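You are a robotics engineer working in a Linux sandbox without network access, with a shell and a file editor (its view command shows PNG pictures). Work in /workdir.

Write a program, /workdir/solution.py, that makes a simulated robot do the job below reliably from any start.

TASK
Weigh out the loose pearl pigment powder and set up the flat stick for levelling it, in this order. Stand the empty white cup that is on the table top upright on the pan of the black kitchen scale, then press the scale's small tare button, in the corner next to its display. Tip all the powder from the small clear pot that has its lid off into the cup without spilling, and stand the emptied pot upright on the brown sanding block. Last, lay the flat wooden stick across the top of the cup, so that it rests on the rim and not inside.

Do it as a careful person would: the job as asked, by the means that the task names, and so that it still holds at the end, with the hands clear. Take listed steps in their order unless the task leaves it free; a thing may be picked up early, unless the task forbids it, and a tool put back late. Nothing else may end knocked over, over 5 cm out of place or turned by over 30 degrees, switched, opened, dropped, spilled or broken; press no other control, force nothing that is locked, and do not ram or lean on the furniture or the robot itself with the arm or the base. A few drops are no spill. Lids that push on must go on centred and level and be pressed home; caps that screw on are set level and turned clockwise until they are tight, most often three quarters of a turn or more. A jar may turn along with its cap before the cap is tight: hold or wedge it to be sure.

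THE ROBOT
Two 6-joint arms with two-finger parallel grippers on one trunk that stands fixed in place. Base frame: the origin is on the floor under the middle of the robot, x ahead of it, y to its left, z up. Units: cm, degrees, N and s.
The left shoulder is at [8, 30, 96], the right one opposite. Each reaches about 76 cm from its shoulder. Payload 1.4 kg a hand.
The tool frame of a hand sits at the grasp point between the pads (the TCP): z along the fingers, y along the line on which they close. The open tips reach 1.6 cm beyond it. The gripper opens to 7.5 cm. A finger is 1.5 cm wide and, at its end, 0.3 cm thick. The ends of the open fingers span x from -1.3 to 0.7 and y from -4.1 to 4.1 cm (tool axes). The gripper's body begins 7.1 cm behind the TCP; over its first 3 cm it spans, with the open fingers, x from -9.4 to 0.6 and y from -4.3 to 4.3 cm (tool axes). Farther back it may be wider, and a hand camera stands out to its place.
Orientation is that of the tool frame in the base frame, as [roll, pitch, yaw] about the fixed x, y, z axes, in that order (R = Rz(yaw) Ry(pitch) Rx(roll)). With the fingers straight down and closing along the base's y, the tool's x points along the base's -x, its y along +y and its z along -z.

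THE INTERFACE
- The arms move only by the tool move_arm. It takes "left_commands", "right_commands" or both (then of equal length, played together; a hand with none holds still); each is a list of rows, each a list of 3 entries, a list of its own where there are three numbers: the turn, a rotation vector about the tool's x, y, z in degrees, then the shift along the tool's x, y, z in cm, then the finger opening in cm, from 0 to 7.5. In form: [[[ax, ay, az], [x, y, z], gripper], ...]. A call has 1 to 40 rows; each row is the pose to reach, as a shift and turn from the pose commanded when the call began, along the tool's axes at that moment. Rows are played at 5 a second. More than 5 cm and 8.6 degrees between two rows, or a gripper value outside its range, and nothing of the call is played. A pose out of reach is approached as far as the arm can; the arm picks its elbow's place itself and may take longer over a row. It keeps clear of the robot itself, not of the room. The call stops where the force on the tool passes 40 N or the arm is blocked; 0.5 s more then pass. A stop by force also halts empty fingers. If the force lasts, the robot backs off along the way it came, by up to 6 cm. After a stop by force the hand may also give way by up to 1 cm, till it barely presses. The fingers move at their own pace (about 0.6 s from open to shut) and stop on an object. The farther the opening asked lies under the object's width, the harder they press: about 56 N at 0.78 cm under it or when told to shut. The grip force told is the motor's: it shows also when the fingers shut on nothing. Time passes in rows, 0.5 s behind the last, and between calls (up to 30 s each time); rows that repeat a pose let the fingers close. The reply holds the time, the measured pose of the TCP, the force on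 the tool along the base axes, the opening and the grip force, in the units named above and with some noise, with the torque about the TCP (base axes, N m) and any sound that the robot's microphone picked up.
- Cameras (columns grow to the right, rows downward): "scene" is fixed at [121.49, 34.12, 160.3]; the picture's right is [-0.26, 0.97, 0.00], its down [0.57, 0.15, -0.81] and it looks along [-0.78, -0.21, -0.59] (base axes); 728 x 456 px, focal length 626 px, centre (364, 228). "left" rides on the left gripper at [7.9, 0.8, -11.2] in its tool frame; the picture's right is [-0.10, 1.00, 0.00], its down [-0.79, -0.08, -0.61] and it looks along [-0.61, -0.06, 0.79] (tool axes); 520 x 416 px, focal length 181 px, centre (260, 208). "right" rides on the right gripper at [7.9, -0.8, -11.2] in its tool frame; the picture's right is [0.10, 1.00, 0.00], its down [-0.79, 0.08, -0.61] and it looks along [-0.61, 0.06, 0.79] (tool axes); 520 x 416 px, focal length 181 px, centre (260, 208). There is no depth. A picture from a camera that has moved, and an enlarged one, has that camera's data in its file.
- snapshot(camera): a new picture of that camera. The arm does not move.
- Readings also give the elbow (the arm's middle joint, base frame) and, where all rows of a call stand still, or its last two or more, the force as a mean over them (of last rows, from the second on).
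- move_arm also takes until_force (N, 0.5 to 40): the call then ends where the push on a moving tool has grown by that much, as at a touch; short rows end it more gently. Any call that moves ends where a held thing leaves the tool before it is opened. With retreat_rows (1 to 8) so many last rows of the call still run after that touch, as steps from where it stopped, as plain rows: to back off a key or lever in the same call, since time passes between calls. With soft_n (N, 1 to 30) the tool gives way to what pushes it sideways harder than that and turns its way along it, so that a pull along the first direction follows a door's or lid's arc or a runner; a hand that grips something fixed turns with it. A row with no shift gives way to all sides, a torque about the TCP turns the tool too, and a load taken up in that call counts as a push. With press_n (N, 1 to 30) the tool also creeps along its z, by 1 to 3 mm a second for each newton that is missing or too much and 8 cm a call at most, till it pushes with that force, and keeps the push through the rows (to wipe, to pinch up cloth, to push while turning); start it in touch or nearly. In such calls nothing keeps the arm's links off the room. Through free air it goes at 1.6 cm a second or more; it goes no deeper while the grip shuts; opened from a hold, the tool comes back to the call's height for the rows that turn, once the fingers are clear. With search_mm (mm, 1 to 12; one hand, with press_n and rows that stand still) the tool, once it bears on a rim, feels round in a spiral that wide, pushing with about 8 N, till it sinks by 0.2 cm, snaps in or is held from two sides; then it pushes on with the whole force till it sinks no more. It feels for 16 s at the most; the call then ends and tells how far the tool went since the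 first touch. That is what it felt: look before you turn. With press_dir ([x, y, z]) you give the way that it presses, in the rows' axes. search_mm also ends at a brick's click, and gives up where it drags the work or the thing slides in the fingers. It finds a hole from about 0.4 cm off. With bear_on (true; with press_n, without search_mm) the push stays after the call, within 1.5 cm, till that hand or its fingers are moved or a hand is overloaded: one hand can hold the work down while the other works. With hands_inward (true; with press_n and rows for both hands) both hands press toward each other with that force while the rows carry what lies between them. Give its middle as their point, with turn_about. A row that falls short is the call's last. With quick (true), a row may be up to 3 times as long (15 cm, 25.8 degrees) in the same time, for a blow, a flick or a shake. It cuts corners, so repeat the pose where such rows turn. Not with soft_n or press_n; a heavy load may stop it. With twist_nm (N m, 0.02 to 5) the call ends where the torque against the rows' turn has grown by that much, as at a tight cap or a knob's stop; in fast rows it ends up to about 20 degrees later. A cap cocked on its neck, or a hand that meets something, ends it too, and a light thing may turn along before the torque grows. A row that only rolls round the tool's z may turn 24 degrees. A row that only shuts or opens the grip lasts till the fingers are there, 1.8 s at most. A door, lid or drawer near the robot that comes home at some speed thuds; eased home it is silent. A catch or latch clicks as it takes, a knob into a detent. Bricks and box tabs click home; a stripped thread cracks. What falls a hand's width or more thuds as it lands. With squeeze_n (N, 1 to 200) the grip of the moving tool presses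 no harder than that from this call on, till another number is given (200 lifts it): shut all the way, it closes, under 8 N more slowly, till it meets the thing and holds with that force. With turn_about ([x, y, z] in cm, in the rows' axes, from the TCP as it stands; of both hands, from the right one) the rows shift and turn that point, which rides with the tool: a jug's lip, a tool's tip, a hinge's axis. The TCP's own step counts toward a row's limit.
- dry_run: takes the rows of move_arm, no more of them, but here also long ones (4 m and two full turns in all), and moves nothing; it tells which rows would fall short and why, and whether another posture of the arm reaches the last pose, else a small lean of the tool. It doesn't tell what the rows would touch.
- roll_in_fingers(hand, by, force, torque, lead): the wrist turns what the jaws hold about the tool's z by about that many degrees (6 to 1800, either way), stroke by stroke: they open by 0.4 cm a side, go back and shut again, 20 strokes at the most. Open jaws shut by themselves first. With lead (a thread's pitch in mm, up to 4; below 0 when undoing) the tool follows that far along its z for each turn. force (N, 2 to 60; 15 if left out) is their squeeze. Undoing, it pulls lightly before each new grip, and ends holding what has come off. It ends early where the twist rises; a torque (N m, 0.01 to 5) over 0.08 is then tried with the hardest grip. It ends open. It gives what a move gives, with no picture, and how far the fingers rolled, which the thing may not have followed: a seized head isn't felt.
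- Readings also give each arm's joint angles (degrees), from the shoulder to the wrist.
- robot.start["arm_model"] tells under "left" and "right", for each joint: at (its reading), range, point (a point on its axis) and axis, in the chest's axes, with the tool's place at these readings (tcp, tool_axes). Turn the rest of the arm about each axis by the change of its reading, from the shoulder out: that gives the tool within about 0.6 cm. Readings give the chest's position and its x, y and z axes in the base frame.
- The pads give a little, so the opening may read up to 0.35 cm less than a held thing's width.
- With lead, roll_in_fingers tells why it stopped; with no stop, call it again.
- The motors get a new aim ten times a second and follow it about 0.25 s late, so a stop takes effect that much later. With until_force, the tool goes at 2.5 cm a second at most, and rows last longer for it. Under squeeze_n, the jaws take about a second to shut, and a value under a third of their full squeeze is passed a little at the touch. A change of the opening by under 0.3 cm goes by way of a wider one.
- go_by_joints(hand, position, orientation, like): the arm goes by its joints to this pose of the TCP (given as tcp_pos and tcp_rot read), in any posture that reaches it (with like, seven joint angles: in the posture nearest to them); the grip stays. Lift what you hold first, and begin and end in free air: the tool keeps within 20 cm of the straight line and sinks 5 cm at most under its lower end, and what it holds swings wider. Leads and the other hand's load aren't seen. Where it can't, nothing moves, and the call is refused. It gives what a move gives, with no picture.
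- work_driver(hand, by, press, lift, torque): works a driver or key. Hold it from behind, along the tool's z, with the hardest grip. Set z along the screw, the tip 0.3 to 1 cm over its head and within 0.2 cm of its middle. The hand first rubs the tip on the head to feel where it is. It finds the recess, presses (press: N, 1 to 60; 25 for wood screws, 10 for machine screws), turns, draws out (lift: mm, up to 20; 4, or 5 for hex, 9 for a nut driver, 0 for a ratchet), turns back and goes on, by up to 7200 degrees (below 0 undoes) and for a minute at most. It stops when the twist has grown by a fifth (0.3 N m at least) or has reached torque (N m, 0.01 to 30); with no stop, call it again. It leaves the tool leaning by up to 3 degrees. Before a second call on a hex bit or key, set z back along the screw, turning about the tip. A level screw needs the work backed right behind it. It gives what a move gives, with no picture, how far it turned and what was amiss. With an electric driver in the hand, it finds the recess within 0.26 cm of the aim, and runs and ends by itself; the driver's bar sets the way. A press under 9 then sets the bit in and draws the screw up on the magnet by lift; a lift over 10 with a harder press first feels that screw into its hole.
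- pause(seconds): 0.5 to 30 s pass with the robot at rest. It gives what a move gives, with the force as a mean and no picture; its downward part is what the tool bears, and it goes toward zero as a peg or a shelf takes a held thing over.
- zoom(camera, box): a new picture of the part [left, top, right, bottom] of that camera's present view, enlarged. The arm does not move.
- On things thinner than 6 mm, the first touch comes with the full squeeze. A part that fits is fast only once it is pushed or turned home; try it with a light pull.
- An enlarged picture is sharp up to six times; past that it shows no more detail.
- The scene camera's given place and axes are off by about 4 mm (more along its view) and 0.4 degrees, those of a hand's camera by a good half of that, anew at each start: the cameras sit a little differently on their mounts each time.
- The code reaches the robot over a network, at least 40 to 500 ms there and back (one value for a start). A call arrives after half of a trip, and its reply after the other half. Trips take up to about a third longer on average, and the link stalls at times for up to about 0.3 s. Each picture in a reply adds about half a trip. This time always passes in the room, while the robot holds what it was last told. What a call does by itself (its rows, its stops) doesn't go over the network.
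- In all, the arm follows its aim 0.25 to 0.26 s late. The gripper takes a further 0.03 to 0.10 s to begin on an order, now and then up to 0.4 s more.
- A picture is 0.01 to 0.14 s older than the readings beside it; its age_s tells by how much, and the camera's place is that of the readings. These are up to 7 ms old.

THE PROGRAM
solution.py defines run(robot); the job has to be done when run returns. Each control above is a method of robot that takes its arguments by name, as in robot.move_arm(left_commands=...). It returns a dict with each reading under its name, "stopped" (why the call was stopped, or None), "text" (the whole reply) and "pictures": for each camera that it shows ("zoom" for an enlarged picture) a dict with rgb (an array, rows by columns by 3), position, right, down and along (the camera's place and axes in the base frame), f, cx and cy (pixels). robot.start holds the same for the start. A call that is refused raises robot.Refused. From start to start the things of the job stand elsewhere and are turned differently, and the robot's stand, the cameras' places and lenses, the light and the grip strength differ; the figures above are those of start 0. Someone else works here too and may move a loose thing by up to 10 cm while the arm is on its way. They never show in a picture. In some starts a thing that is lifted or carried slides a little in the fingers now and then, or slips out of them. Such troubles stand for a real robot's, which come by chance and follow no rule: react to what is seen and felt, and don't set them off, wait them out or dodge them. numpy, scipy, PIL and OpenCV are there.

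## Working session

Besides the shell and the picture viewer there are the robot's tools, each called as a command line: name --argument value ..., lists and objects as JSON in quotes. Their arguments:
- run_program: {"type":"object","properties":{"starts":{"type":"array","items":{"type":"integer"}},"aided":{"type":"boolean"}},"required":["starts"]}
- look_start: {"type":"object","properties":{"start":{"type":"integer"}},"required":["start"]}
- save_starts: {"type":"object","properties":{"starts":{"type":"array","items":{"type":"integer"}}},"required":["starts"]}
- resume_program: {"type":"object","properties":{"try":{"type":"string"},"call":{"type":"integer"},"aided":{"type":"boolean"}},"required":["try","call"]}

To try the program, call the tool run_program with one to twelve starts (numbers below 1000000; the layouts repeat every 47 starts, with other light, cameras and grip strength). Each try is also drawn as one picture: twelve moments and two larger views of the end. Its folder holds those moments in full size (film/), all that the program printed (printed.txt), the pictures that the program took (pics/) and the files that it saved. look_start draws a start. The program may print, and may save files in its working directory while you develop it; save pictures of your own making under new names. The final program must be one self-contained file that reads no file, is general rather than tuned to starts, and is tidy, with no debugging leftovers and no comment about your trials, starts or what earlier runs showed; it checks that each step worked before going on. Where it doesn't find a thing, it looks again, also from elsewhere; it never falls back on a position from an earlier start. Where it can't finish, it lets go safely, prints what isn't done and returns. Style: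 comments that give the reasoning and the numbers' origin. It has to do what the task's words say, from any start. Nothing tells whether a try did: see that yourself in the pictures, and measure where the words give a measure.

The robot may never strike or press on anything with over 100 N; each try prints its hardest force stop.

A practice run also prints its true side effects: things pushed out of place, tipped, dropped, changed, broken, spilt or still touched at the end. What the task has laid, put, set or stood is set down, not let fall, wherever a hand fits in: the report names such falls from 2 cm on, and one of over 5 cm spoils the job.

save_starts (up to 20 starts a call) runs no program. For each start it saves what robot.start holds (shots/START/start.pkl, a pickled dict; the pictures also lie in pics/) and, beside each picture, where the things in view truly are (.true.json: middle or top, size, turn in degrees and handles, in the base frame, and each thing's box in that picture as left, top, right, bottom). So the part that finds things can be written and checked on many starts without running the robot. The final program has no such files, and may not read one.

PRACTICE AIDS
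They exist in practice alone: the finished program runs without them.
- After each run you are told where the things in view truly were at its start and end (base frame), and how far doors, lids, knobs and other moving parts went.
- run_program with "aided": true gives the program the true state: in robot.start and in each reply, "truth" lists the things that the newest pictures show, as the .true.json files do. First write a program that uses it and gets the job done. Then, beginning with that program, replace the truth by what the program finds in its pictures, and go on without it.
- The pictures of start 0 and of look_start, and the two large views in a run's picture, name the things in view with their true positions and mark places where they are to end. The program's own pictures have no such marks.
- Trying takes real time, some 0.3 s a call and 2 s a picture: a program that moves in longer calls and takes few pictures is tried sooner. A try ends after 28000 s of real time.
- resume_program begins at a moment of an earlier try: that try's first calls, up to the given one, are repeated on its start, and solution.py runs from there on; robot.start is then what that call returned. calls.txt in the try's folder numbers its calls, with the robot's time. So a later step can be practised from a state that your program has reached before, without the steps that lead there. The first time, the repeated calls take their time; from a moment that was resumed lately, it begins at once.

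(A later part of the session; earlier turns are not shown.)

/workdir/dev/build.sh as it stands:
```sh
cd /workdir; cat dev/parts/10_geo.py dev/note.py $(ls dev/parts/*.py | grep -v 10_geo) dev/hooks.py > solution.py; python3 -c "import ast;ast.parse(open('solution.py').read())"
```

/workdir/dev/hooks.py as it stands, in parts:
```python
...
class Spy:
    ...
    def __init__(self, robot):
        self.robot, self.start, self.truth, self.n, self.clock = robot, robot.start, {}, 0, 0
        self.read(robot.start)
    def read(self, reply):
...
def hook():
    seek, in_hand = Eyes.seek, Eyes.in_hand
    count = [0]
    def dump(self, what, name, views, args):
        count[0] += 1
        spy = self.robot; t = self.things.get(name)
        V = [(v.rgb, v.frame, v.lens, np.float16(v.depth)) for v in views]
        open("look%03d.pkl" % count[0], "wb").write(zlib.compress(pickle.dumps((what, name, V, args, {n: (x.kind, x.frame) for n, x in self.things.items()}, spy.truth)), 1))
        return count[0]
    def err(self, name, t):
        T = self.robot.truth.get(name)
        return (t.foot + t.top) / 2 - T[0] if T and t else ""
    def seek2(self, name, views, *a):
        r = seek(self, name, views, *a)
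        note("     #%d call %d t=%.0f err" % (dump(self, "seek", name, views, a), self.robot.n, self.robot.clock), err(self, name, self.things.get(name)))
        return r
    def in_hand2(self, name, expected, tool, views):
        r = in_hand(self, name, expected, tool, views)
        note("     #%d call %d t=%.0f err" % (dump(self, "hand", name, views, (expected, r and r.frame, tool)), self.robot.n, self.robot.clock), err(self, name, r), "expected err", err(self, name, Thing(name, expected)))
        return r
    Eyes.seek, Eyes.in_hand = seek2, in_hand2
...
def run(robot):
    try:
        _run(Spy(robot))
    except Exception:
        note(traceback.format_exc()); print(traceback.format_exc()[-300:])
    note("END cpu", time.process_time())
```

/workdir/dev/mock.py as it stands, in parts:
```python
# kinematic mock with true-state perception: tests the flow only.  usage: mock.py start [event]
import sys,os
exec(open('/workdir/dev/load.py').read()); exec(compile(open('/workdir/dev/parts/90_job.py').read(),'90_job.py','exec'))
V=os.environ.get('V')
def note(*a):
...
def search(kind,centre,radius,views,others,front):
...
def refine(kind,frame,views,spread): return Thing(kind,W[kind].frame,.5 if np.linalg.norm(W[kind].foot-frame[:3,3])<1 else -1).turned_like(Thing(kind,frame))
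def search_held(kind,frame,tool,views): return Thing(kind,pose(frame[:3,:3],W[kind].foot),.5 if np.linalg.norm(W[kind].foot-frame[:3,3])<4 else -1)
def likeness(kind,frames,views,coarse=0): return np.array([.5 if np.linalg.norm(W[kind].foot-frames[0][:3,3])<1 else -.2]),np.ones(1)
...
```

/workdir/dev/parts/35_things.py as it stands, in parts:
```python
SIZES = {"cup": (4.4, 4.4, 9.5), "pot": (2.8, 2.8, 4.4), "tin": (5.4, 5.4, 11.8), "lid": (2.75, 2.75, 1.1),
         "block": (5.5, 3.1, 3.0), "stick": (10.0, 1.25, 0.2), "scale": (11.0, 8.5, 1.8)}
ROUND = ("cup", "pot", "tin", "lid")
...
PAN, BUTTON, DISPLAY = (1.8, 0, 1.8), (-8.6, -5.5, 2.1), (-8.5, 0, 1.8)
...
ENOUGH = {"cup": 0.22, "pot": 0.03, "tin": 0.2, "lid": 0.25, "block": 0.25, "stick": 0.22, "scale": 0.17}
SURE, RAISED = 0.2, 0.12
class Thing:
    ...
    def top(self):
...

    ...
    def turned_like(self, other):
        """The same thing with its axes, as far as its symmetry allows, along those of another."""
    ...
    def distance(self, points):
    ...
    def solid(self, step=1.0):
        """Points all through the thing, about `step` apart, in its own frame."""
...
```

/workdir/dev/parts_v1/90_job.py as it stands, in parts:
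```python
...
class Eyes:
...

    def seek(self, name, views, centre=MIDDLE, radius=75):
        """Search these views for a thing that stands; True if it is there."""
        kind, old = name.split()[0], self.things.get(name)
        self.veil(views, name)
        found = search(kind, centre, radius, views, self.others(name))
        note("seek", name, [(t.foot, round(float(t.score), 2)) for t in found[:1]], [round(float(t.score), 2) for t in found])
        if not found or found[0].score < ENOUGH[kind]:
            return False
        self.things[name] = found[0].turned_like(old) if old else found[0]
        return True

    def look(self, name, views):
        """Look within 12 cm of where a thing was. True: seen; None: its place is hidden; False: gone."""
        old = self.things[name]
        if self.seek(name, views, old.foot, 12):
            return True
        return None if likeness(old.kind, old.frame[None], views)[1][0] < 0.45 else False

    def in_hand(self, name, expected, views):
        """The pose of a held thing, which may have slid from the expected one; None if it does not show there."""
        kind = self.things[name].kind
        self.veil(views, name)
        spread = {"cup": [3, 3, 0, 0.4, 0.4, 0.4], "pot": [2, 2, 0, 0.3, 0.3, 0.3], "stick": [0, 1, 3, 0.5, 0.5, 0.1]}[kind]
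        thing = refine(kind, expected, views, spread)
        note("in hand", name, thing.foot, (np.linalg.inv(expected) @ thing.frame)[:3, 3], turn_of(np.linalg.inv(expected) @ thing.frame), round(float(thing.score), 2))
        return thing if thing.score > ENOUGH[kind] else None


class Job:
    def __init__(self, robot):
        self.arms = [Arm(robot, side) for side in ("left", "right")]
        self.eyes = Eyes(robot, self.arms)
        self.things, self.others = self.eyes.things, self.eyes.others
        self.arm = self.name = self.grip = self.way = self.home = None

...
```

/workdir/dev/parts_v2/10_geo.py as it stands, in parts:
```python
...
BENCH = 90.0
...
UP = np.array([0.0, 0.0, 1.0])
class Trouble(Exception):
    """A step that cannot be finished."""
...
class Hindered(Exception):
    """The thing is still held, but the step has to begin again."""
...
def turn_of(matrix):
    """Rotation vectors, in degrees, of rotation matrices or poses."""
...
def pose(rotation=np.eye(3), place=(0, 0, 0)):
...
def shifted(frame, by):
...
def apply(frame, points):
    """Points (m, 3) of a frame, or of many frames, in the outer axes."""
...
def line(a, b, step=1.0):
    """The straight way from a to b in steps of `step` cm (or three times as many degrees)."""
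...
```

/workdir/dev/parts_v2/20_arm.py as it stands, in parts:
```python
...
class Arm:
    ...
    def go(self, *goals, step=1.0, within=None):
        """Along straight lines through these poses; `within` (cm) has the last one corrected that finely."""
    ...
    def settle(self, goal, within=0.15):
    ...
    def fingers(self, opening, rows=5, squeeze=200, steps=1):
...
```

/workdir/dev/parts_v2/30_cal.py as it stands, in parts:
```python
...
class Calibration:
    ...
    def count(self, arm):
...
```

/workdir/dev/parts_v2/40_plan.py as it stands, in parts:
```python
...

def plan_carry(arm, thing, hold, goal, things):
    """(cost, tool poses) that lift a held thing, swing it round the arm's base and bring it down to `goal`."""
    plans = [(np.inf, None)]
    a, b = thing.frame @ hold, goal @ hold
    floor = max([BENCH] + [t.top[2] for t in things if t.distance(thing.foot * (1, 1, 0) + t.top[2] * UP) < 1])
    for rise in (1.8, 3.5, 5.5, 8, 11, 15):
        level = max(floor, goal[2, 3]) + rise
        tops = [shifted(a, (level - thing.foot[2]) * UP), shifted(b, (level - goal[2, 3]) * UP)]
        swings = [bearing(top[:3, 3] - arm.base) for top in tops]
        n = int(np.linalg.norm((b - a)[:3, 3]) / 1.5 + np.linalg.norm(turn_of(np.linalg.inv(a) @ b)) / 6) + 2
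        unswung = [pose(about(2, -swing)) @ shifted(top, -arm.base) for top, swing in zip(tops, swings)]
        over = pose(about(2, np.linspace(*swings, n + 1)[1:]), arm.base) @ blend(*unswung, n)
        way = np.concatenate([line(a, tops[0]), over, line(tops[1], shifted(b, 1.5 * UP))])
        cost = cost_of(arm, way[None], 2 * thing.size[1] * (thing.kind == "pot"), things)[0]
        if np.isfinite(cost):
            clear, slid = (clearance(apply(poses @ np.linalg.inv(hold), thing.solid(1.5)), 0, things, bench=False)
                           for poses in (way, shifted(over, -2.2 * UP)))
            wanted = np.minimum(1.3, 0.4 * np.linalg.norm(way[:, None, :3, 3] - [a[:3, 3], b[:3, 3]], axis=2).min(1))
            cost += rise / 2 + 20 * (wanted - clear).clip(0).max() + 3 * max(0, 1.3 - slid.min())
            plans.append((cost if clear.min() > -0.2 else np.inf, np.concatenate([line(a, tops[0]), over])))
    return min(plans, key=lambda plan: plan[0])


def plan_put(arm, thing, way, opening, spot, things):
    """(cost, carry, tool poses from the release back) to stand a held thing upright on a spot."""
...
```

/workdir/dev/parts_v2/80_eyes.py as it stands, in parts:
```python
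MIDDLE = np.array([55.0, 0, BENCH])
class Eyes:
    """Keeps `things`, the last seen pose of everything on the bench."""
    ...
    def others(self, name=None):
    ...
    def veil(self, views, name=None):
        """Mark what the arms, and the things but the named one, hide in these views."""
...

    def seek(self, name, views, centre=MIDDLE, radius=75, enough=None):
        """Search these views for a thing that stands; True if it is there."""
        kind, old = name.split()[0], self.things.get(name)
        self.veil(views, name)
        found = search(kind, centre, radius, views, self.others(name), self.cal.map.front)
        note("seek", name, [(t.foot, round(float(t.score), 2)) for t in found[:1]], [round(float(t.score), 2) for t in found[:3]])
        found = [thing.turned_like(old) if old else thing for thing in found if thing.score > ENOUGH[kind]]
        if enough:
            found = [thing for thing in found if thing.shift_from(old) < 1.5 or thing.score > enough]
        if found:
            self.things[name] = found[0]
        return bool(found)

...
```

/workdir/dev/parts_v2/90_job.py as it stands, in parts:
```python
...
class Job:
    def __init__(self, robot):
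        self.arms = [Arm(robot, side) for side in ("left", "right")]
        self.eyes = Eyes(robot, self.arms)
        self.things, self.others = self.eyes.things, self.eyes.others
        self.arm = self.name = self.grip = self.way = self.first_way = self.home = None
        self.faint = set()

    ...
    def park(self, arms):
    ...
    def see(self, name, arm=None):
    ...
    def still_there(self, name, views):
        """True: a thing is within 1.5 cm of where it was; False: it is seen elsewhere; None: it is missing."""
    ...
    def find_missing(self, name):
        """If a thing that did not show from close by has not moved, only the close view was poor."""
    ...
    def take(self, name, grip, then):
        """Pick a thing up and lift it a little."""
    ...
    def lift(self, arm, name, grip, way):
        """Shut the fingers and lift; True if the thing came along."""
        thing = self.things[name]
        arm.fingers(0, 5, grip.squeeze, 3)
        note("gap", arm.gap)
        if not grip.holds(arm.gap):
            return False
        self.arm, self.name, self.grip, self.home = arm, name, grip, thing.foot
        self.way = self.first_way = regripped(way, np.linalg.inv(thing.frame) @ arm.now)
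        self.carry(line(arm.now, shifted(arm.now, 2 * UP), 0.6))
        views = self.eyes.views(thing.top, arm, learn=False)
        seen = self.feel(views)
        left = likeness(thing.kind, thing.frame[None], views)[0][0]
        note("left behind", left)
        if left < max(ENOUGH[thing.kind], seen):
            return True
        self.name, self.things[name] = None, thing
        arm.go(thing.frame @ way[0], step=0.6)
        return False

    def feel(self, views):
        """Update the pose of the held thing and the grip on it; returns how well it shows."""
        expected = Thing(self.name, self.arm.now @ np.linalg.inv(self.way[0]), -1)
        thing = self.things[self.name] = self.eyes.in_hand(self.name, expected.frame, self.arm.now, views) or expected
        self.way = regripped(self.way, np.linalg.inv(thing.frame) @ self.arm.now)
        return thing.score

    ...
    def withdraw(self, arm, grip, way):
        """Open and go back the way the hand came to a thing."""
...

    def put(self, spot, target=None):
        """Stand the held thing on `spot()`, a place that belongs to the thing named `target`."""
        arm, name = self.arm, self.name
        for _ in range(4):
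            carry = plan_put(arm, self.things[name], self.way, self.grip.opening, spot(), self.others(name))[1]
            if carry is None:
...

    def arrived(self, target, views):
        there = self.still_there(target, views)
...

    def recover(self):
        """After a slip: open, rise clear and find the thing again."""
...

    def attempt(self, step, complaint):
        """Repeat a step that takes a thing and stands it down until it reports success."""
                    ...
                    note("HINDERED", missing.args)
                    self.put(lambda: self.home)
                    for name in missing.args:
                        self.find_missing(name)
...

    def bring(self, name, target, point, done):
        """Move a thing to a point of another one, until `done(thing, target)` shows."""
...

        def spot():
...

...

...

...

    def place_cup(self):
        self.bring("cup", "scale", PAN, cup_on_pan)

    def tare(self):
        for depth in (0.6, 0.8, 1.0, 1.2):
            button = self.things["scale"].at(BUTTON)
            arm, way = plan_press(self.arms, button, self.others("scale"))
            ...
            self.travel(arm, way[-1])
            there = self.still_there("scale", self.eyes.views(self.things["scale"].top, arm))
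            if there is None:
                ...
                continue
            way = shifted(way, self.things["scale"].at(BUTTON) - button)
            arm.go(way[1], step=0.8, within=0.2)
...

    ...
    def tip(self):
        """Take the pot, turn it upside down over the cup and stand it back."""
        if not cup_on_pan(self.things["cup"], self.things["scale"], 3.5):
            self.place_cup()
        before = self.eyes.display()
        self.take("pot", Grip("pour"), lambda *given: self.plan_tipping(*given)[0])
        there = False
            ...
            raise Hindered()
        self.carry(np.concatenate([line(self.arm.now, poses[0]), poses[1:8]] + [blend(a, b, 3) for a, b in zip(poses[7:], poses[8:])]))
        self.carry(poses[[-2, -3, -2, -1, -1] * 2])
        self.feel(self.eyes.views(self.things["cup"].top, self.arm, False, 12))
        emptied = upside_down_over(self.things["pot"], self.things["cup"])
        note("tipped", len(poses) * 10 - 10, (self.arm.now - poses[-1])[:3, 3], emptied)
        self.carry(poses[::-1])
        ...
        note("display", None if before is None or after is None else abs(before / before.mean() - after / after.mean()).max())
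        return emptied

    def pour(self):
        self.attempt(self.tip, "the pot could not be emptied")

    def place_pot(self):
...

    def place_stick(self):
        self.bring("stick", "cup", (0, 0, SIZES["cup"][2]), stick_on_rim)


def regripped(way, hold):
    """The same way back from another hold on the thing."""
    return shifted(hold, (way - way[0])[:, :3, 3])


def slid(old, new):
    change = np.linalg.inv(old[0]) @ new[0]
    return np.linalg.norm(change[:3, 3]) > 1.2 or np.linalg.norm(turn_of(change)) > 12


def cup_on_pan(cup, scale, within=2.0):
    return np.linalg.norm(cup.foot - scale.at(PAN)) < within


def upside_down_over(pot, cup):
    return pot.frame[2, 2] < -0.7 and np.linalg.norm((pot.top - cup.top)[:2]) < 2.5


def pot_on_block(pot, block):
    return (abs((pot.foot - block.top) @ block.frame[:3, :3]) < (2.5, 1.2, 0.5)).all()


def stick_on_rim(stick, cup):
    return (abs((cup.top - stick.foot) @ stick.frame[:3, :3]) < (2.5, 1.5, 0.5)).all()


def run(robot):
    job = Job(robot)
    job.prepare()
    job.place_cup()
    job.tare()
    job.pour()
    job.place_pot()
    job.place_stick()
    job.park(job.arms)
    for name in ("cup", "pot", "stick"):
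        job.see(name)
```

```bash
cd /workdir && python3 - <<'EOF'
p='dev/parts/80_eyes.py'; s=open(p).read()
a=s.index('    def seek(self, name')
s=s[:a]+'''    def seek(self, name, views, centre=MIDDLE, radius=75):
        """Search these views for a thing that stands; True if it is there."""
        kind, old = name.split()[0], self.things.get(name)
        self.veil(views, name)
        found = search(kind, centre, radius, views, self.others(name), self.cal.map.front)
        note("seek", name, [(t.foot, round(float(t.score), 2)) for t in found[:1]], [round(float(t.score), 2) for t in found[:3]])
        found = [thing for thing in found if thing.score > ENOUGH[kind]]
        if found:
            self.things[name] = found[0].turned_like(old) if old else found[0]
        return bool(found)

    def look(self, name, views):
        """Look within 12 cm of where a thing was. True: seen; None: its place is hidden; False: gone."""
        old = self.things[name]
        self.veil(views, name)
        doubt = [0, 0, 1.5 * (old.kind not in ROUND), 0.3, 0.3]
        near = refine(old.kind, old.frame, views, doubt + [0])
        far = search(old.kind, old.foot, 12, views, self.others(name), self.cal.map.front)[:1]
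        note("look", name, near.foot, round(float(near.score), 2), [(t.foot, round(float(t.score), 2)) for t in far])
        if far and far[0].score > max(SURE, near.score + 0.08):
            self.things[name] = far[0].turned_like(old)
        elif near.score > ENOUGH[old.kind] - 0.05:
            self.things[name] = near
        elif all(refine(old.kind, old.frame, [view], doubt + [0.3]).score < ENOUGH[old.kind] for view in views):
            return None if likeness(old.kind, old.frame[None], views)[1][0] < 0.45 else False
        return True

    def in_hand(self, name, expected, tool, views):
        """The pose of a held thing; None if it does not show between the fingers."""
        self.veil(views, name)
        thing = search_held(name, expected, tool, views)
        note("in hand", name, thing.foot, (np.linalg.inv(expected) @ thing.frame)[:3, 3], turn_of(np.linalg.inv(expected) @ thing.frame), round(float(thing.score), 2))
        return thing if thing.score > ENOUGH[name] else None
'''
open(p,'w').write(s)

p='dev/parts/90_job.py'; s=open(p).read()
def sub(a,b,new):
    global s
    i=s.index(a); j=s.index(b,i); s=s[:i]+new+s[j:]
sub('        note("left behind", left)','    def feel(','''        note("left behind", left)
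        stayed = left > max(ENOUGH[thing.kind], seen)
        if not stayed and not slid(self.first_way, self.way):
            return True
        self.name, self.things[name] = None, thing
        arm.go(thing.frame @ (way if stayed else self.way)[0], step=0.6)
        return False

''')
sub('    def put(self','    def arrived(','''    def plan_release(self, spot):
        """(carry, tool poses from the release back) for the held thing."""
        level = regripped(self.first_way, pose(self.first_way[0, :3, :3], self.way[0, :3, 3]))
        for way, rise in ((self.way, 0), (level, 0), (level, 0.7), (level, 1.4)):
            thing = Thing(self.name, self.arm.now @ np.linalg.inv(way[0]))
            _, carry, release = plan_put(self.arm, thing, way, self.grip.opening, spot + rise * UP, self.others(self.name))
            if carry is not None:
                note("release", way is level, rise)
                return carry, release, Thing(self.name, pose((release[0] @ np.linalg.inv(way[0]))[:3, :3], spot))
        raise Hindered()

    def put(self, spot, target=None):
        """Stand the held thing on `spot()`, a place that belongs to the thing named `target`."""
        arm, name, there = self.arm, self.name, False
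        for _ in range(5):
            carry, release, thing = self.plan_release(spot())
            if there:
                break
            self.carry(carry)
            views = self.eyes.views((spot() + self.things[name].top) / 2, arm, radius=18)
            self.feel(views)
            there = target is None or self.arrived(target, views)
        else:
            raise Hindered()
        goal, above = (shifted(release[0], height * UP) for height in (0.2, 1.4))
        if np.linalg.norm(turn_of(np.linalg.inv(goal) @ arm.now)) > 15:
            self.carry(carry)
        self.carry(line(arm.now, above))
        arm.settle(above, 0.4)
        arm.go(goal, step=0.35, within=0.3)
        self.name, self.things[name] = None, thing
        self.withdraw(arm, self.grip, release)

''')
sub('    def attempt(','    def bring(','''    def put_back(self):
        try:
            self.put(lambda: self.home)
        except Hindered:
            raise Trouble("the %s cannot be put back" % self.name)

    def attempt(self, step, complaint):
        """Repeat a step that takes a thing and stands it down until it reports success."""
        for _ in range(5):
            try:
                try:
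                    if step():
                        return
                except Hindered as missing:
                    note("HINDERED", missing.args)
                    self.put_back()
                    for name in missing.args:
                        self.find_missing(name)
            except Lost:
                self.recover()
        raise Trouble(complaint)

''')
sub('    def tare(self):','            button =','''    def restore_cup(self):
        """Stand the cup on the pan again if it or the scale has been moved; True if that was needed."""
        if cup_on_pan(self.things["cup"], self.things["scale"]) or cup_on_pan(self.things["cup"], self.see("scale")):
            return False
        self.place_cup()
        return True

    def tare(self):
        for depth in (0.6, 0.8, 1.0, 1.2, 1.2):
            self.restore_cup()
''')
sub('            there = self.still_there("scale"','            way = shifted(way','''            views = self.eyes.views(self.things["scale"].top, arm)
            there = {name: self.still_there(name, views) for name in ("scale", "cup")}
            for name in there:
                if there[name] is None:
                    self.find_missing(name)
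            if not all(there.values()):
                continue
''')
sub('        if not cup_on_pan(self.things["cup"], self.things["scale"], 3.5):\n            self.place_cup()','        self.take("pot"','''        if self.restore_cup() and not self.tipped:
            self.tare()
''')
s=s.replace('not cup_on_pan(self.things["cup"], self.things["scale"], 3.5)','not cup_on_pan(self.things["cup"], self.things["scale"])')
s=s.replace('''        self.carry(np.concatenate([line(self.arm.now, poses[0])''','''        self.tipped = True
        self.carry(np.concatenate([line(self.arm.now, poses[0])''')
sub('        self.put(lambda: self.home)\n        self.see("pot"','    def pour(','''        self.put_back()
        self.see("pot", self.arm)
        return emptied

''')
s=s.replace("self.faint = set()","self.faint, self.tipped = set(), False")
s=s.replace('''        emptied = upside_down_over(self.things["pot"], self.things["cup"])''','''        emptied = self.emptied = upside_down_over(self.things["pot"], self.things["cup"])''')
s=s.replace("self.faint, self.tipped = set(), False","self.faint, self.tipped, self.emptied = set(), False, False")
s=s.replace('''        emptied = self.emptied = upside''','''        self.emptied = upside''').replace('(self.arm.now - poses[-1])[:3, 3], emptied)','(self.arm.now - poses[-1])[:3, 3], self.emptied)').replace('        return emptied\n','        return self.emptied\n')
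s=s.replace('''self.attempt(self.tip, "the pot''','''self.attempt(lambda: self.emptied or self.tip(), "the pot''')
sub('    def place_stick(self):','def regripped','''    def place_stick(self):
        self.restore_cup()
        self.bring("stick", "cup", (0, 0, SIZES["cup"][2]), stick_on_rim)

    def finish(self):
        """With the hands clear, look at everything once more and put right what has not held."""
        for _ in range(3):
            self.park(self.arms)
            scale, cup, block, pot, stick = (self.see(name) for name in ("scale", "cup", "block", "pot", "stick"))
            if not pot_on_block(pot, block):
                self.place_pot()
            elif not stick_on_rim(stick, cup):
                self.place_stick()
            elif cup_on_pan(cup, scale, 4.0):
                return
        raise Trouble("the things do not stay as they were set")

    def give_up(self):
        """Set down whatever is held, where it came from or else right below, and clear the hands."""
        try:
            if self.name:
                try:
                    self.put_back()
                except Trouble:
                    thing = self.things[self.name]
                    lowest = apply(thing.frame, thing.solid())[:, 2].min()
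                    self.arm.go(shifted(self.arm.now, (level_under(thing, self.others(self.name)) + 0.2 - lowest) * UP), step=0.5)
                    self.withdraw(self.arm, self.grip, self.way)
        except Lost:
            self.withdraw(self.arm, self.grip, self.way)
        self.park(self.arms)


''')
s=s.replace("turn_of(change)) > 12","turn_of(change)) > 15").replace("def cup_on_pan(cup, scale, within=2.0)","def cup_on_pan(cup, scale, within=3.0)")
s=s.replace('''self.bring("cup", "scale", PAN, cup_on_pan)''','''self.bring("cup", "scale", PAN, lambda cup, scale: cup_on_pan(cup, scale, 2.0))''')
s=s[:s.index('def run(robot):')]+'''def run(robot):
    job = Job(robot)
    steps = [("finding the things", job.prepare), ("standing the cup on the scale", job.place_cup),
             ("pressing tare", job.tare), ("tipping the powder into the cup", job.pour),
             ("standing the pot on the block", job.place_pot), ("laying the stick across the cup", job.place_stick),
             ("the last check", job.finish)]
    for k, (_, step) in enumerate(steps):
        try:
            step()
        except (Trouble, robot.Refused) as reason:
            print("Stopped: %s. Not done: %s." % (reason, ", ".join(what for what, _ in steps[k:])))
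            note(traceback.format_exc())
            try:
                job.give_up()
            except (Trouble, robot.Refused) as reason:
                print("The hands could not be cleared: %s." % reason)
            return
    print("Done: the powder is in the tared cup, the pot is on the block and the stick lies across the rim.")
'''
open(p,'w').write(s)

p='dev/parts/40_plan.py'; s=open(p).read()
s=s.replace('''def plan_carry(''','''def level_under(thing, things):
    """The height of the bench, or of what stands on it, below a thing."""
    return max([BENCH] + [t.top[2] for t in things if t.distance(thing.foot * (1, 1, 0) + t.top[2] * UP) < 1])


def plan_carry(''')
s=s.replace('''    floor = max([BENCH] + [t.top[2] for t in things if t.distance(thing.foot * (1, 1, 0) + t.top[2] * UP) < 1])
''','')
s=s.replace("level = max(floor, goal[2, 3]) + rise","level = max(level_under(thing, things), goal[2, 3]) + rise")
open(p,'w').write(s)

p='dev/hooks.py'; s=open(p).read()
s=s.replace("self.robot, self.start, self.truth, self.n, self.clock = robot, robot.start, {}, 0, 0","self.robot, self.start, self.truth, self.n, self.clock, self.Refused = robot, robot.start, {}, 0, 0, robot.Refused")
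s=s.replace("    seek, in_hand = Eyes.seek, Eyes.in_hand","    seek, in_hand, look = Eyes.seek, Eyes.in_hand, Eyes.look")
s=s.replace("    def in_hand2(",'''    def look2(self, name, views):
        old = self.things[name].frame
        r = look(self, name, views)
        note("     #%d call %d t=%.0f %s err" % (dump(self, "seek", name, views, (old[:3, 3], 12, old)), self.robot.n, self.robot.clock, r), err(self, name, self.things.get(name)))
        return r
    Eyes.look = look2
    def in_hand2(''')
s=s.replace('''note("END cpu", time.process_time())''','''note("END cpu", time.process_time(), "MB", __import__("resource").getrusage(0).ru_maxrss // 1000)''')
s=s.replace("""        count[0] += 1
""","""        count[0] += 1
        if what == "seek" and count[0] <= 16 and name != "pot": return count[0]
""")
open(p,'w').write(s)
EOF
sed -i 's/^import sys,os$/import sys,os,traceback/' dev/mock.py; sh dev/build.sh; for a in "0" "5 slipcup 5" "7 slippot 1" "9 slipstick 1" "12 movecup (5,6,0)" "14 moveblock (5,-6,0)"; do python3 dev/mock.py $a 2>&1 | tail -12; done
```

```text
  release cup [52.89 17.53 92.85] fall 1.0
  release pot [ 53.18   0.04 102.48] fall 0.7
  release pot [ 51.13 -24.29  93.96] fall 1.0
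  release stick [ 52.96  17.16 101.88] fall 0.6
Done: the powder is in the tared cup, the pot is on the block and the stick lies across the rim.
0  t 308 calls 118 pics 69 least 0.1 True True True
  release cup [66.11 25.47 95.29] fall 5.3
  release cup [57.71  9.34 92.03] fall 0.2
  release pot [ 61.2   -6.73 102.54] fall 0.7
  release pot [ 49.07 -25.8   93.9 ] fall 0.9
  release stick [ 57.66   8.96 101.91] fall 0.6
Done: the powder is in the tared cup, the pot is on the block and the stick lies across the rim.
5 slipcup t 332 calls 120 pics 79 least 0.5 True True True
  release cup [52.75  2.84 92.09] fall 0.3
  release pot [ 53.25 -13.61 103.53] fall 1.7
  release pot [ 53.01 -13.5  102.87] fall 1.1
  release pot [ 50.62 -31.55  93.9 ] fall 0.9
  release stick [ 52.6    2.53 101.91] fall 0.6
Done: the powder is in the tared cup, the pot is on the block and the stick lies across the rim.
7 slippot t 330 calls 111 pics 77 least 0.7 True True True
  release cup [47.78 -5.41 92.96] fall 1.2
  release pot [ 49.24 -23.23 102.71] fall 0.9
  release pot [ 37.24 -45.4   93.86] fall 0.9
  release stick [ 42.91  19.79 102.78] fall 1.0
  release stick [ 47.6   -5.69 101.95] fall 0.6
Done: the powder is in the tared cup, the pot is on the block and the stick lies across the rim.
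9 slipstick t 352 calls 126 pics 77 least 0.7 True True True
  release cup [52.77 18.19 91.75] fall -0.1
  release pot [ 54.04   1.74 102.51] fall 0.7
  release pot [ 52.69 -15.21  94.1 ] fall 1.1
  release stick [ 52.82  17.84 101.89] fall 0.6
Done: the powder is in the tared cup, the pot is on the block and the stick lies across the rim.
12 movecup t 302 calls 111 pics 71 least 0.2 True True True
  release cup [52.89  1.38 91.69] fall -0.1
  release pot [ 56.08 -14.77 102.87] fall 1.1
  release pot [ 45.96 -31.55  93.68] fall 0.7
  release stick [ 52.72   1.07 101.9 ] fall 0.6
Done: the powder is in the tared cup, the pot is on the block and the stick lies across the rim.
14 moveblock t 303 calls 113 pics 71 least 0.7 True True True
```

```bash
cd /workdir && (nohup sh -c 'for i in $(seq 1 150); do echo $(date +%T) $(free -m | sed -n 2p) $(ps -eo rss,comm --sort=-rss | sed -n 2,4p); sleep 20; done' > /tmp/mem.log 2>&1 &)
```

```text
(no output)
```

run_program --starts '[3,10,14,24,41,4,6,11]' --aided true

```text
start 3: the program ran to its end; ended at 370 s after 154 calls; force stops 0; side effects: none; picture: runs/018_start3/film.png
truly, at the start (base frame, cm): mixing cup middle [66.0, 25.6, 94.7], turned -90.0 degrees; kitchen scale pan top [57.8, 9.6, 91.8], turned -90.0 degrees; kitchen scale tare button middle [47.4, 4.1, 91.9], slid to -0.0 (shut 0.0, open 0.2); pearl pigment pot middle [61.6, -8.9, 104.0], turned 94.0 degrees; sanding block middle [64.3, -29.6, 91.5], turned 176.0 degrees; stir stick middle [53.0, 34.6, 101.9], turned -105.0 degrees; gloss paint tin middle [53.0, 34.6, 95.9], turned -90.0 degrees; lid middle [47.0, -7.4, 90.5], turned -90.0 degrees; kitchen scale middle [56.0, 9.6, 90.9], turned -90.0 degrees; gloss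 paint tin middle [60.0, -7.4, 95.9], turned -90.0 degrees; glove drawer middle [61.4, -5.5, 76.5], slid to 0.0 (shut 0.0, open 38.0); clamp drawer middle [61.5, 55.2, 76.5], slid to 0.0 (shut 0.0, open 38.0); mixing drawer middle [61.5, -56.8, 76.5], slid to 0.0 (shut 0.0, open 38.0)
truly, at the end (base frame, cm): mixing cup middle [57.5, 9.8, 96.5], turned -96.0 degrees; kitchen scale pan top [57.8, 9.6, 91.8], turned -90.0 degrees; kitchen scale tare button middle [47.4, 4.1, 91.9], slid to -0.0 (shut 0.0, open 0.2); pearl pigment pot middle [63.9, -29.5, 95.2], turned 139.0 degrees; sanding block middle [64.3, -29.6, 91.5], turned 176.0 degrees; stir stick middle [57.3, 10.1, 101.4], turned -105.0 degrees
truly, parts that move: kitchen scale tare button slides from 0 (shut) to 2 (open) mm: -0 at the start, -0 to 1.2 on the way, -0 at the end; glove drawer slides from 0 (shut) to 380 (open) mm: 0 at the start, 0 to 0 on the way, 0 at the end; clamp drawer slides from 0 (shut) to 380 (open) mm: 0 at the start, 0 to 0 on the way, 0 at the end; mixing drawer slides from 0 (shut) to 380 (open) mm: 0 at the start, 0 to 0 on the way, 0 at the end
Done: the powder is in the tared cup, the pot is on the block and the stick lies across the rim.

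start 10: the program ran to its end; ended at 387 s after 156 calls; force stops 0; side effects: none; picture: runs/018_start10/film.png
truly, at the start (base frame, cm): mixing cup middle [70.7, 18.0, 94.7], turned -97.0 degrees; kitchen scale pan top [57.8, 0.5, 91.8], turned -90.0 degrees; kitchen scale tare button middle [47.4, -5.0, 91.9], slid to -0.0 (shut 0.0, open 0.2); pearl pigment pot middle [59.6, -17.5, 104.0], turned 178.0 degrees; sanding block middle [51.4, -27.2, 91.5], turned -2.0 degrees; stir stick middle [53.0, 25.5, 101.9], turned -105.0 degrees; lid middle [47.0, -16.5, 90.5], turned -90.0 degrees; gloss paint tin middle [53.0, 25.5, 95.9], turned -90.0 degrees; gloss paint tin middle [60.0, -16.5, 95.9], turned -90.0 degrees; mixing drawer middle [61.5, -46.8, 76.5], slid to 0.0 (shut 0.0, open 38.0); kitchen scale middle [56.0, 0.5, 90.9], turned -90.0 degrees; glove drawer middle [61.4, 4.5, 76.5], slid to 0.0 (shut 0.0, open 38.0)
truly, at the end (base frame, cm): mixing cup middle [57.5, 0.5, 96.5], turned -98.0 degrees; kitchen scale pan top [57.8, 0.5, 91.8], turned -90.0 degrees; kitchen scale tare button middle [47.4, -5.0, 91.9], slid to -0.0 (shut 0.0, open 0.2); pearl pigment pot middle [51.2, -27.4, 95.2], turned 157.0 degrees; sanding block middle [51.4, -27.2, 91.5], turned -2.0 degrees; stir stick middle [57.1, 0.5, 101.4], turned -105.0 degrees
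truly, parts that move: kitchen scale tare button slides from 0 (shut) to 2 (open) mm: -0 at the start, -0 to 2 on the way, -0 at the end; mixing drawer slides from 0 (shut) to 380 (open) mm: 0 at the start, 0 to 0 on the way, 0 at the end; glove drawer slides from 0 (shut) to 380 (open) mm: 0 at the start, 0 to 0 on the way, 0 at the end
Done: the powder is in the tared cup, the pot is on the block and the stick lies across the rim.

start 14: the program ran to its end; ended at 373 s after 168 calls; force stops 0; side effects: none; picture: runs/018_start14/film.png
truly, at the start (base frame, cm): mixing cup middle [68.0, 18.0, 94.7], turned 170.0 degrees; kitchen scale pan top [52.8, 1.1, 91.8], turned -90.0 degrees; kitchen scale tare button middle [42.4, -4.4, 91.9], slid to -0.0 (shut 0.0, open 0.2); pearl pigment pot middle [56.1, -14.5, 104.0], turned 88.0 degrees; sanding block middle [40.7, -25.5, 91.5], turned 14.0 degrees; stir stick middle [48.0, 26.1, 101.9], turned -105.0 degrees; gloss paint tin middle [48.0, 26.1, 95.9], turned -90.0 degrees; lid middle [42.0, -15.9, 90.5], turned -90.0 degrees; clamp drawer middle [56.5, 50.2, 76.5], slid to 0.0 (shut 0.0, open 38.0); gloss paint tin middle [55.0, -15.9, 95.9], turned -90.0 degrees; mixing drawer middle [56.5, -61.8, 76.5], slid to 0.0 (shut 0.0, open 38.0); glove drawer middle [56.4, -10.5, 76.5], slid to 0.0 (shut 0.0, open 38.0); kitchen scale middle [51.0, 1.1, 90.9], turned -90.0 degrees
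truly, at the end (base frame, cm): mixing cup middle [52.1, 1.1, 96.5], turned 172.0 degrees; kitchen scale pan top [52.8, 1.1, 91.8], turned -90.0 degrees; kitchen scale tare button middle [42.4, -4.4, 91.9], slid to -0.0 (shut 0.0, open 0.2); pearl pigment pot middle [40.7, -25.5, 95.2], turned 42.0 degrees; sanding block middle [40.7, -25.5, 91.5], turned 14.0 degrees; stir stick middle [51.9, 1.0, 101.4], turned -105.0 degrees
truly, parts that move: kitchen scale tare button slides from 0 (shut) to 2 (open) mm: -0 at the start, -0 to 2 on the way, -0 at the end; clamp drawer slides from 0 (shut) to 380 (open) mm: 0 at the start, 0 to 0 on the way, 0 at the end; mixing drawer slides from 0 (shut) to 380 (open) mm: 0 at the start, 0 to 0 on the way, 0 at the end; glove drawer slides from 0 (shut) to 380 (open) mm: 0 at the start, 0 to 0 on the way, 0 at the end
Done: the powder is in the tared cup, the pot is on the block and the stick lies across the rim.

start 24: the program ran to its end; ended at 372 s after 153 calls; force stops 0; side effects: none; picture: runs/018_start24/film.png
truly, at the start (base frame, cm): mixing cup middle [69.9, -2.0, 94.7], turned -24.0 degrees; kitchen scale pan top [52.8, -6.6, 91.8], turned -90.0 degrees; kitchen scale tare button middle [42.4, -12.1, 91.9], slid to -0.0 (shut 0.0, open 0.2); pearl pigment pot middle [55.4, -22.9, 104.0], turned 116.0 degrees; sanding block middle [45.3, -47.0, 91.5], turned -85.0 degrees; stir stick middle [48.0, 18.4, 101.9], turned -105.0 degrees; lid middle [42.0, -23.6, 90.5], turned -90.0 degrees; gloss paint tin middle [48.0, 18.4, 95.9], turned -90.0 degrees; gloss paint tin middle [55.0, -23.6, 95.9], turned -90.0 degrees; kitchen scale middle [51.0, -6.6, 90.9], turned -90.0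 degrees; mixing drawer middle [56.5, -51.8, 76.5], slid to 0.0 (shut 0.0, open 38.0); glove drawer middle [56.4, -0.5, 76.5], slid to 0.0 (shut 0.0, open 38.0); clamp drawer middle [56.5, 60.2, 76.5], slid to 0.0 (shut 0.0, open 38.0)
truly, at the end (base frame, cm): mixing cup middle [53.4, -7.2, 96.5], turned -28.0 degrees; kitchen scale pan top [52.8, -6.6, 91.8], turned -90.0 degrees; kitchen scale tare button middle [42.4, -12.1, 91.9], slid to -0.0 (shut 0.0, open 0.2); pearl pigment pot middle [45.6, -46.5, 95.2], turned 134.0 degrees; sanding block middle [45.3, -47.0, 91.5], turned -85.0 degrees; stir stick middle [53.4, -7.4, 101.4], turned -105.0 degrees
truly, parts that move: kitchen scale tare button slides from 0 (shut) to 2 (open) mm: -0 at the start, -0 to 2 on the way, -0 at the end; mixing drawer slides from 0 (shut) to 380 (open) mm: 0 at the start, 0 to 0 on the way, 0 at the end; glove drawer slides from 0 (shut) to 380 (open) mm: 0 at the start, 0 to 0 on the way, 0 at the end; clamp drawer slides from 0 (shut) to 380 (open) mm: 0 at the start, 0 to 0 on the way, 0 at the end; heat gun fan turns from 0 (shut) to 360 (open) degrees: 0 at the start, 0 to 0 on the way, 0 at the end
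Done: the powder is in the tared cup, the pot is on the block and the stick lies across the rim.

start 41: the program ran to its end; ended at 354 s after 161 calls; force stops 0; side effects: none; picture: runs/018_start41/film.png
truly, at the start (base frame, cm): mixing cup middle [74.8, 4.6, 94.7], turned -25.0 degrees; kitchen scale pan top [57.8, -4.4, 91.8], turned -90.0 degrees; kitchen scale tare button middle [47.4, -9.9, 91.9], slid to -0.0 (shut 0.0, open 0.2); pearl pigment pot middle [61.1, -21.7, 104.0], turned 8.0 degrees; sanding block middle [49.3, -39.2, 91.5], turned 94.0 degrees; stir stick middle [53.0, 20.6, 101.9], turned -105.0 degrees; lid middle [47.0, -21.4, 90.5], turned -90.0 degrees; gloss paint tin middle [53.0, 20.6, 95.9], turned -90.0 degrees; gloss paint tin middle [60.0, -21.4, 95.9], turned -90.0 degrees; glove drawer middle [61.4, -15.5, 76.5], slid to 0.0 (shut 0.0, open 38.0); kitchen scale middle [56.0, -4.4, 90.9], turned -90.0 degrees; clamp drawer middle [61.5, 45.2, 76.5], slid to 0.0 (shut 0.0, open 38.0)
truly, at the end (base frame, cm): mixing cup middle [57.8, -4.2, 96.5], turned -29.0 degrees; kitchen scale pan top [57.8, -4.4, 91.8], turned -90.0 degrees; kitchen scale tare button middle [47.4, -9.9, 91.9], slid to -0.0 (shut 0.0, open 0.2); pearl pigment pot middle [49.4, -39.0, 95.2], turned -55.0 degrees; sanding block middle [49.3, -39.2, 91.5], turned 94.0 degrees; stir stick middle [57.9, -4.9, 101.4], turned -105.0 degrees
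truly, parts that move: kitchen scale tare button slides from 0 (shut) to 2 (open) mm: -0 at the start, -0 to 2 on the way, -0 at the end; glove drawer slides from 0 (shut) to 380 (open) mm: 0 at the start, 0 to 0 on the way, 0 at the end; clamp drawer slides from 0 (shut) to 380 (open) mm: 0 at the start, 0 to 0 on the way, 0 at the end; cam clamp lever turns from 0 (shut) to 90 (open) degrees: 0 at the start, 0 to 0 on the way, 0 at the end
Done: the powder is in the tared cup, the pot is on the block and the stick lies across the rim.

start 4: the program ran to its end; ended at 368 s after 164 calls; force stops 0; side effects: none; picture: runs/018_start4/film.png
truly, at the start (base frame, cm): mixing cup middle [71.6, 20.4, 94.7], turned -98.0 degrees; kitchen scale pan top [57.8, 5.2, 91.8], turned -90.0 degrees; kitchen scale tare button middle [47.4, -0.3, 91.9], slid to -0.0 (shut 0.0, open 0.2); pearl pigment pot middle [60.0, -11.8, 104.0], turned -90.0 degrees; sanding block middle [56.4, -24.9, 91.5], turned -17.0 degrees; stir stick middle [53.0, 30.2, 101.9], turned -105.0 degrees; gloss paint tin middle [53.0, 30.2, 95.9], turned -90.0 degrees; lid middle [47.0, -11.8, 90.5], turned -90.0 degrees; gloss paint tin middle [60.0, -11.8, 95.9], turned -90.0 degrees; kitchen scale middle [56.0, 5.2, 90.9], turned -90.0 degrees; glove drawer middle [61.4, -5.5, 76.5], slid to 0.0 (shut 0.0, open 38.0); clamp drawer middle [61.5, 55.2, 76.5], slid to 0.0 (shut 0.0, open 38.0); mixing drawer middle [61.5, -56.8, 76.5], slid to 0.0 (shut 0.0, open 38.0)
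truly, at the end (base frame, cm): mixing cup middle [57.3, 4.8, 96.5], turned -97.0 degrees; kitchen scale pan top [57.8, 5.2, 91.8], turned -90.0 degrees; kitchen scale tare button middle [47.4, -0.3, 91.9], slid to -0.0 (shut 0.0, open 0.2); pearl pigment pot middle [56.2, -24.9, 95.2], turned -66.0 degrees; sanding block middle [56.4, -24.9, 91.5], turned -17.0 degrees; stir stick middle [57.2, 4.6, 101.4], turned -104.0 degrees
truly, parts that move: kitchen scale tare button slides from 0 (shut) to 2 (open) mm: -0 at the start, -0 to 1.9 on the way, -0 at the end; glove drawer slides from 0 (shut) to 380 (open) mm: 0 at the start, 0 to 0 on the way, 0 at the end; clamp drawer slides from 0 (shut) to 380 (open) mm: 0 at the start, 0 to 0 on the way, 0 at the end; mixing drawer slides from 0 (shut) to 380 (open) mm: 0 at the start, 0 to 0 on the way, 0 at the end
Done: the powder is in the tared cup, the pot is on the block and the stick lies across the rim.

start 6: the program ran to its end; ended at 193 s after 90 calls; force stops 0; side effects: pearl pot was dropped, not set down; picture: runs/018_start6/film.png
truly, at the start (base frame, cm): mixing cup middle [69.5, 15.6, 94.7], turned -66.0 degrees; kitchen scale pan top [52.8, 11.9, 91.8], turned -90.0 degrees; kitchen scale tare button middle [42.4, 6.4, 91.9], slid to -0.0 (shut 0.0, open 0.2); pearl pigment pot middle [55.1, -3.4, 104.0], turned 2.0 degrees; sanding block middle [54.0, -25.9, 91.5], turned -96.0 degrees; stir stick middle [48.0, 36.9, 101.9], turned -105.0 degrees; gloss paint tin middle [48.0, 36.9, 95.9], turned -90.0 degrees; kitchen scale middle [51.0, 11.9, 90.9], turned -90.0 degrees; lid middle [42.0, -5.1, 90.5], turned -90.0 degrees; glove drawer middle [56.4, -10.5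, 76.5], slid to 0.0 (shut 0.0, open 38.0); gloss paint tin middle [55.0, -5.1, 95.9], turned -90.0 degrees; clamp drawer middle [56.5, 50.2, 76.5], slid to 0.0 (shut 0.0, open 38.0); mixing drawer middle [56.5, -61.8, 76.5], slid to 0.0 (shut 0.0, open 38.0)
truly, at the end (base frame, cm): mixing cup middle [52.2, 13.2, 96.5], turned -63.0 degrees; kitchen scale tare button middle [42.4, 6.4, 91.9], slid to -0.0 (shut 0.0, open 0.2); pearl pigment pot middle [54.4, 4.5, 94.0], turned 15.0 degrees; sanding block middle [54.0, -25.9, 91.5], turned -96.0 degrees; stir stick middle [48.0, 36.9, 101.9], turned -105.0 degrees; gloss paint tin middle [48.0, 36.9, 95.9], turned -90.0 degrees
truly, parts that move: kitchen scale tare button slides from 0 (shut) to 2 (open) mm: -0 at the start, -0 to 2 on the way, -0 at the end; glove drawer slides from 0 (shut) to 380 (open) mm: 0 at the start, 0 to 0 on the way, 0 at the end; clamp drawer slides from 0 (shut) to 380 (open) mm: 0 at the start, 0 to 0 on the way, 0 at the end; mixing drawer slides from 0 (shut) to 380 (open) mm: 0 at the start, 0 to 0 on the way, 0 at the end
Stopped: no arm can both take the pot and bring it where it is to go. Not done: tipping the powder into the cup, standing the pot on the block, laying the stick across the cup, the last check.

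start 11: the program ran to its end; ended at 355 s after 175 calls; force stops 0; side effects: none; picture: runs/018_start11/film.png
truly, at the start (base frame, cm): mixing cup middle [61.0, 39.1, 94.7], turned -90.0 degrees; kitchen scale pan top [52.8, 23.1, 91.8], turned -90.0 degrees; kitchen scale tare button middle [42.4, 17.6, 91.9], slid to -0.0 (shut 0.0, open 0.2); pearl pigment pot middle [54.3, 4.7, 104.0], turned 92.0 degrees; sanding block middle [43.6, -8.6, 91.5], turned -105.0 degrees; stir stick middle [48.0, 48.1, 101.9], turned -105.0 degrees; kitchen scale middle [51.0, 23.1, 90.9], turned -90.0 degrees; gloss paint tin middle [48.0, 48.1, 95.9], turned -90.0 degrees; lid middle [42.0, 6.1, 90.5], turned -90.0 degrees; gloss paint tin middle [55.0, 6.1, 95.9], turned -90.0 degrees; mixing drawer middle [56.5, -51.8, 76.5], slid to 0.0 (shut 0.0, open 38.0); glove drawer middle [56.4, -0.5, 76.5], slid to 0.0 (shut 0.0, open 38.0); clamp drawer middle [56.5, 60.2, 76.5], slid to 0.0 (shut 0.0, open 38.0)
truly, at the end (base frame, cm): mixing cup middle [53.0, 23.2, 96.5], turned -94.0 degrees; kitchen scale pan top [52.8, 23.1, 91.8], turned -90.0 degrees; kitchen scale tare button middle [42.4, 17.6, 91.9], slid to -0.0 (shut 0.0, open 0.2); pearl pigment pot middle [43.6, -8.5, 95.2], turned 62.0 degrees; sanding block middle [43.6, -8.6, 91.5], turned -105.0 degrees; stir stick middle [53.2, 22.9, 101.4], turned -105.0 degrees; gloss paint tin middle [48.0, 48.1, 95.9], turned -90.0 degrees
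truly, parts that move: kitchen scale tare button slides from 0 (shut) to 2 (open) mm: -0 at the start, -0 to 2 on the way, -0 at the end; mixing drawer slides from 0 (shut) to 380 (open) mm: 0 at the start, 0 to 0 on the way, 0 at the end; glove drawer slides from 0 (shut) to 380 (open) mm: 0 at the start, 0 to 0 on the way, 0 at the end; clamp drawer slides from 0 (shut) to 380 (open) mm: 0 at the start, 0 to 0 on the way, 0 at the end; cam clamp lever turns from 0 (shut) to 90 (open) degrees: 0 at the start, 0 to 0 on the way, 0 at the end
Done: the powder is in the tared cup, the pot is on the block and the stick lies across the rim.
```

```bash
cd /workdir; awk '/pressed/,0' runs/018_start6/log.txt | grep -v "^route\|^cal" | cut -c1-190; tail -22 runs/018_start6/calls.txt | tr '\n' ';'; echo; sed -n '1,200p' /tmp/mem.log | awk '{print $1,$4,$8,$9,$10}' | sed -n '1~8p'; grep END runs/018*/log.txt
```

```text
pressed [-0.02  0.1  -0.39] True
plan -91.30270319724046 left of 6
no match left
look pot [ 55.89  -2.2  101.8 ] 0.16 [(array([ 55.72,  -2.1 , 101.8 ]), 0.15)]
     #25 call 74 t=166 True err [0.79 1.2  0.  ]
  settle 0 [0.05 0.12 0.01]
look pot [ 55.77  -2.09 101.8 ] 0.22 [(array([ 55.76,  -2.09, 101.8 ]), 0.22)]
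     #26 call 78 t=170 True err [0.67 1.31 0.  ]
  settle 0 [0.18 0.01 0.01]
gap 5.19
    TRUTH pot [ 55.   -3.4 105.2] [103.0, 107.5] 2.0 1
in hand pot [ 55.79  -1.92 103.2 ] [0.03 0.13 0.07] [2.26 0.18 0.  ] 0.36
     #27 call 82 t=175 err [0.77 1.39 0.2 ] expected err [0.72 1.37 0.14]
left behind -0.3431355728492373
    TRUTH cup [52.2 13.2 96.5] [91.8, 101.3] -63.0 0
    TRUTH pot [54.4  4.5 94. ] [91.8, 96.2] 15.0 0
stopped stopped in row 16 (left hand): the held thing left the tool; the commanded pose is now the measured one
LOST pot stopped in row 16 (left hand): the held thing left the tool; the commanded pose is now the measured one 2.86
seek pot [(array([55.07,  5.64, 91.8 ]), 0.42)] [0.42, 0.15, -0.04]
     #28 call 90 t=193 err [0.67 1.14 0.  ]
Traceback (most recent call last):
  File "solution.py", line 1445, in run
    step()
    ~~~~^^
  File "solution.py", line 1373, in pour
    self.attempt(lambda: self.emptied or self.tip(), "the pot could not be emptied")
    ~~~~~~~~~~~~^^^^^^^^^^^^^^^^^^^^^^^^^^^^^^^^^^^^^^^^^^^^^^^^^^^^^^^^^^^^^^^^^^^^
  File "solution.py", line 1273, in attempt
    if step():
       ~~~~^^
  File "solution.py", line 1373, in <lambda>
    self.attempt(lambda: self.emptied or self.tip(), "the pot could not be emptied")
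                                         ~~~~~~~~^^
  File "solution.py", line 1347, in tip
    self.take("pot", Grip("pour"), lambda *given: self.plan_tipping(*given)[0])
    ~~~~~~~~~^^^^^^^^^^^^^^^^^^^^^^^^^^^^^^^^^^^^^^^^^^^^^^^^^^^^^^^^^^^^^^^^^^
  File "solution.py", line 1154, in take
    arm, self.things[name], way = plan_take(self.arms, self.things[name], grip, self.others(name), then)
                                  ~~~~~~~~~^^^^^^^^^^^^^^^^^^^^^^^^^^^^^^^^^^^^^^^^^^^^^^^^^^^^^^^^^^^^^
  File "solution.py", line 889, in plan_take
    return cheapest(plans, "no arm can both take the %s and bring it where it is to go" % thing.kind)
  File "solution.py", line 895, in cheapest
    raise Trouble(complaint)
<run_path>.Trouble: no arm can both take the pot and bring it where it is to go

END cpu 27.853991332 MB 416
69 153.8 s move_arm;70 155.4 s move_arm;71 158.8 s move_arm;72 165.5 s move_arm;73 165.6 s snapshot;74 165.8 s zoom;75 168.4 s move_arm;76 169.9 s move_arm;77 170.0 s snapshot;78 170.2 s zoom;79 174.0 s move_arm;80 175.4 s move_arm;81 175.4 s snapshot;82 175.6 s zoom;83 180.0 s move_arm;84 182.0 s move_arm;85 184.6 s move_arm;86 192.6 s move_arm;87 192.7 s zoom;88 192.8 s zoom;89 192.9 s zoom;90 193.2 s zoom;
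21:50:46 346 3638 15936 python3.13
21:53:26 2790 1193 386128 python3.13
21:56:06 2474 1510 340460 python3.13
21:58:46 2269 1715 348320 python3.13
22:01:26 2232 1752 359424 python3.13
22:04:06 349 3635 15936 python3.13
22:06:46 343 3641 15936 python3.13
22:09:27 335 3649 15936 python3.13
runs/018_start10/log.txt:END cpu 39.66250206 MB 379
runs/018_start11/log.txt:END cpu 51.576617992 MB 386
runs/018_start14/log.txt:END cpu 46.559864843 MB 376
runs/018_start24/log.txt:END cpu 41.145786717 MB 373
runs/018_start3/log.txt:END cpu 41.086001371 MB 376
runs/018_start4/log.txt:END cpu 42.684555302 MB 407
runs/018_start41/log.txt:END cpu 40.149269666 MB 365
runs/018_start6/log.txt:END cpu 27.853991332 MB 416
```

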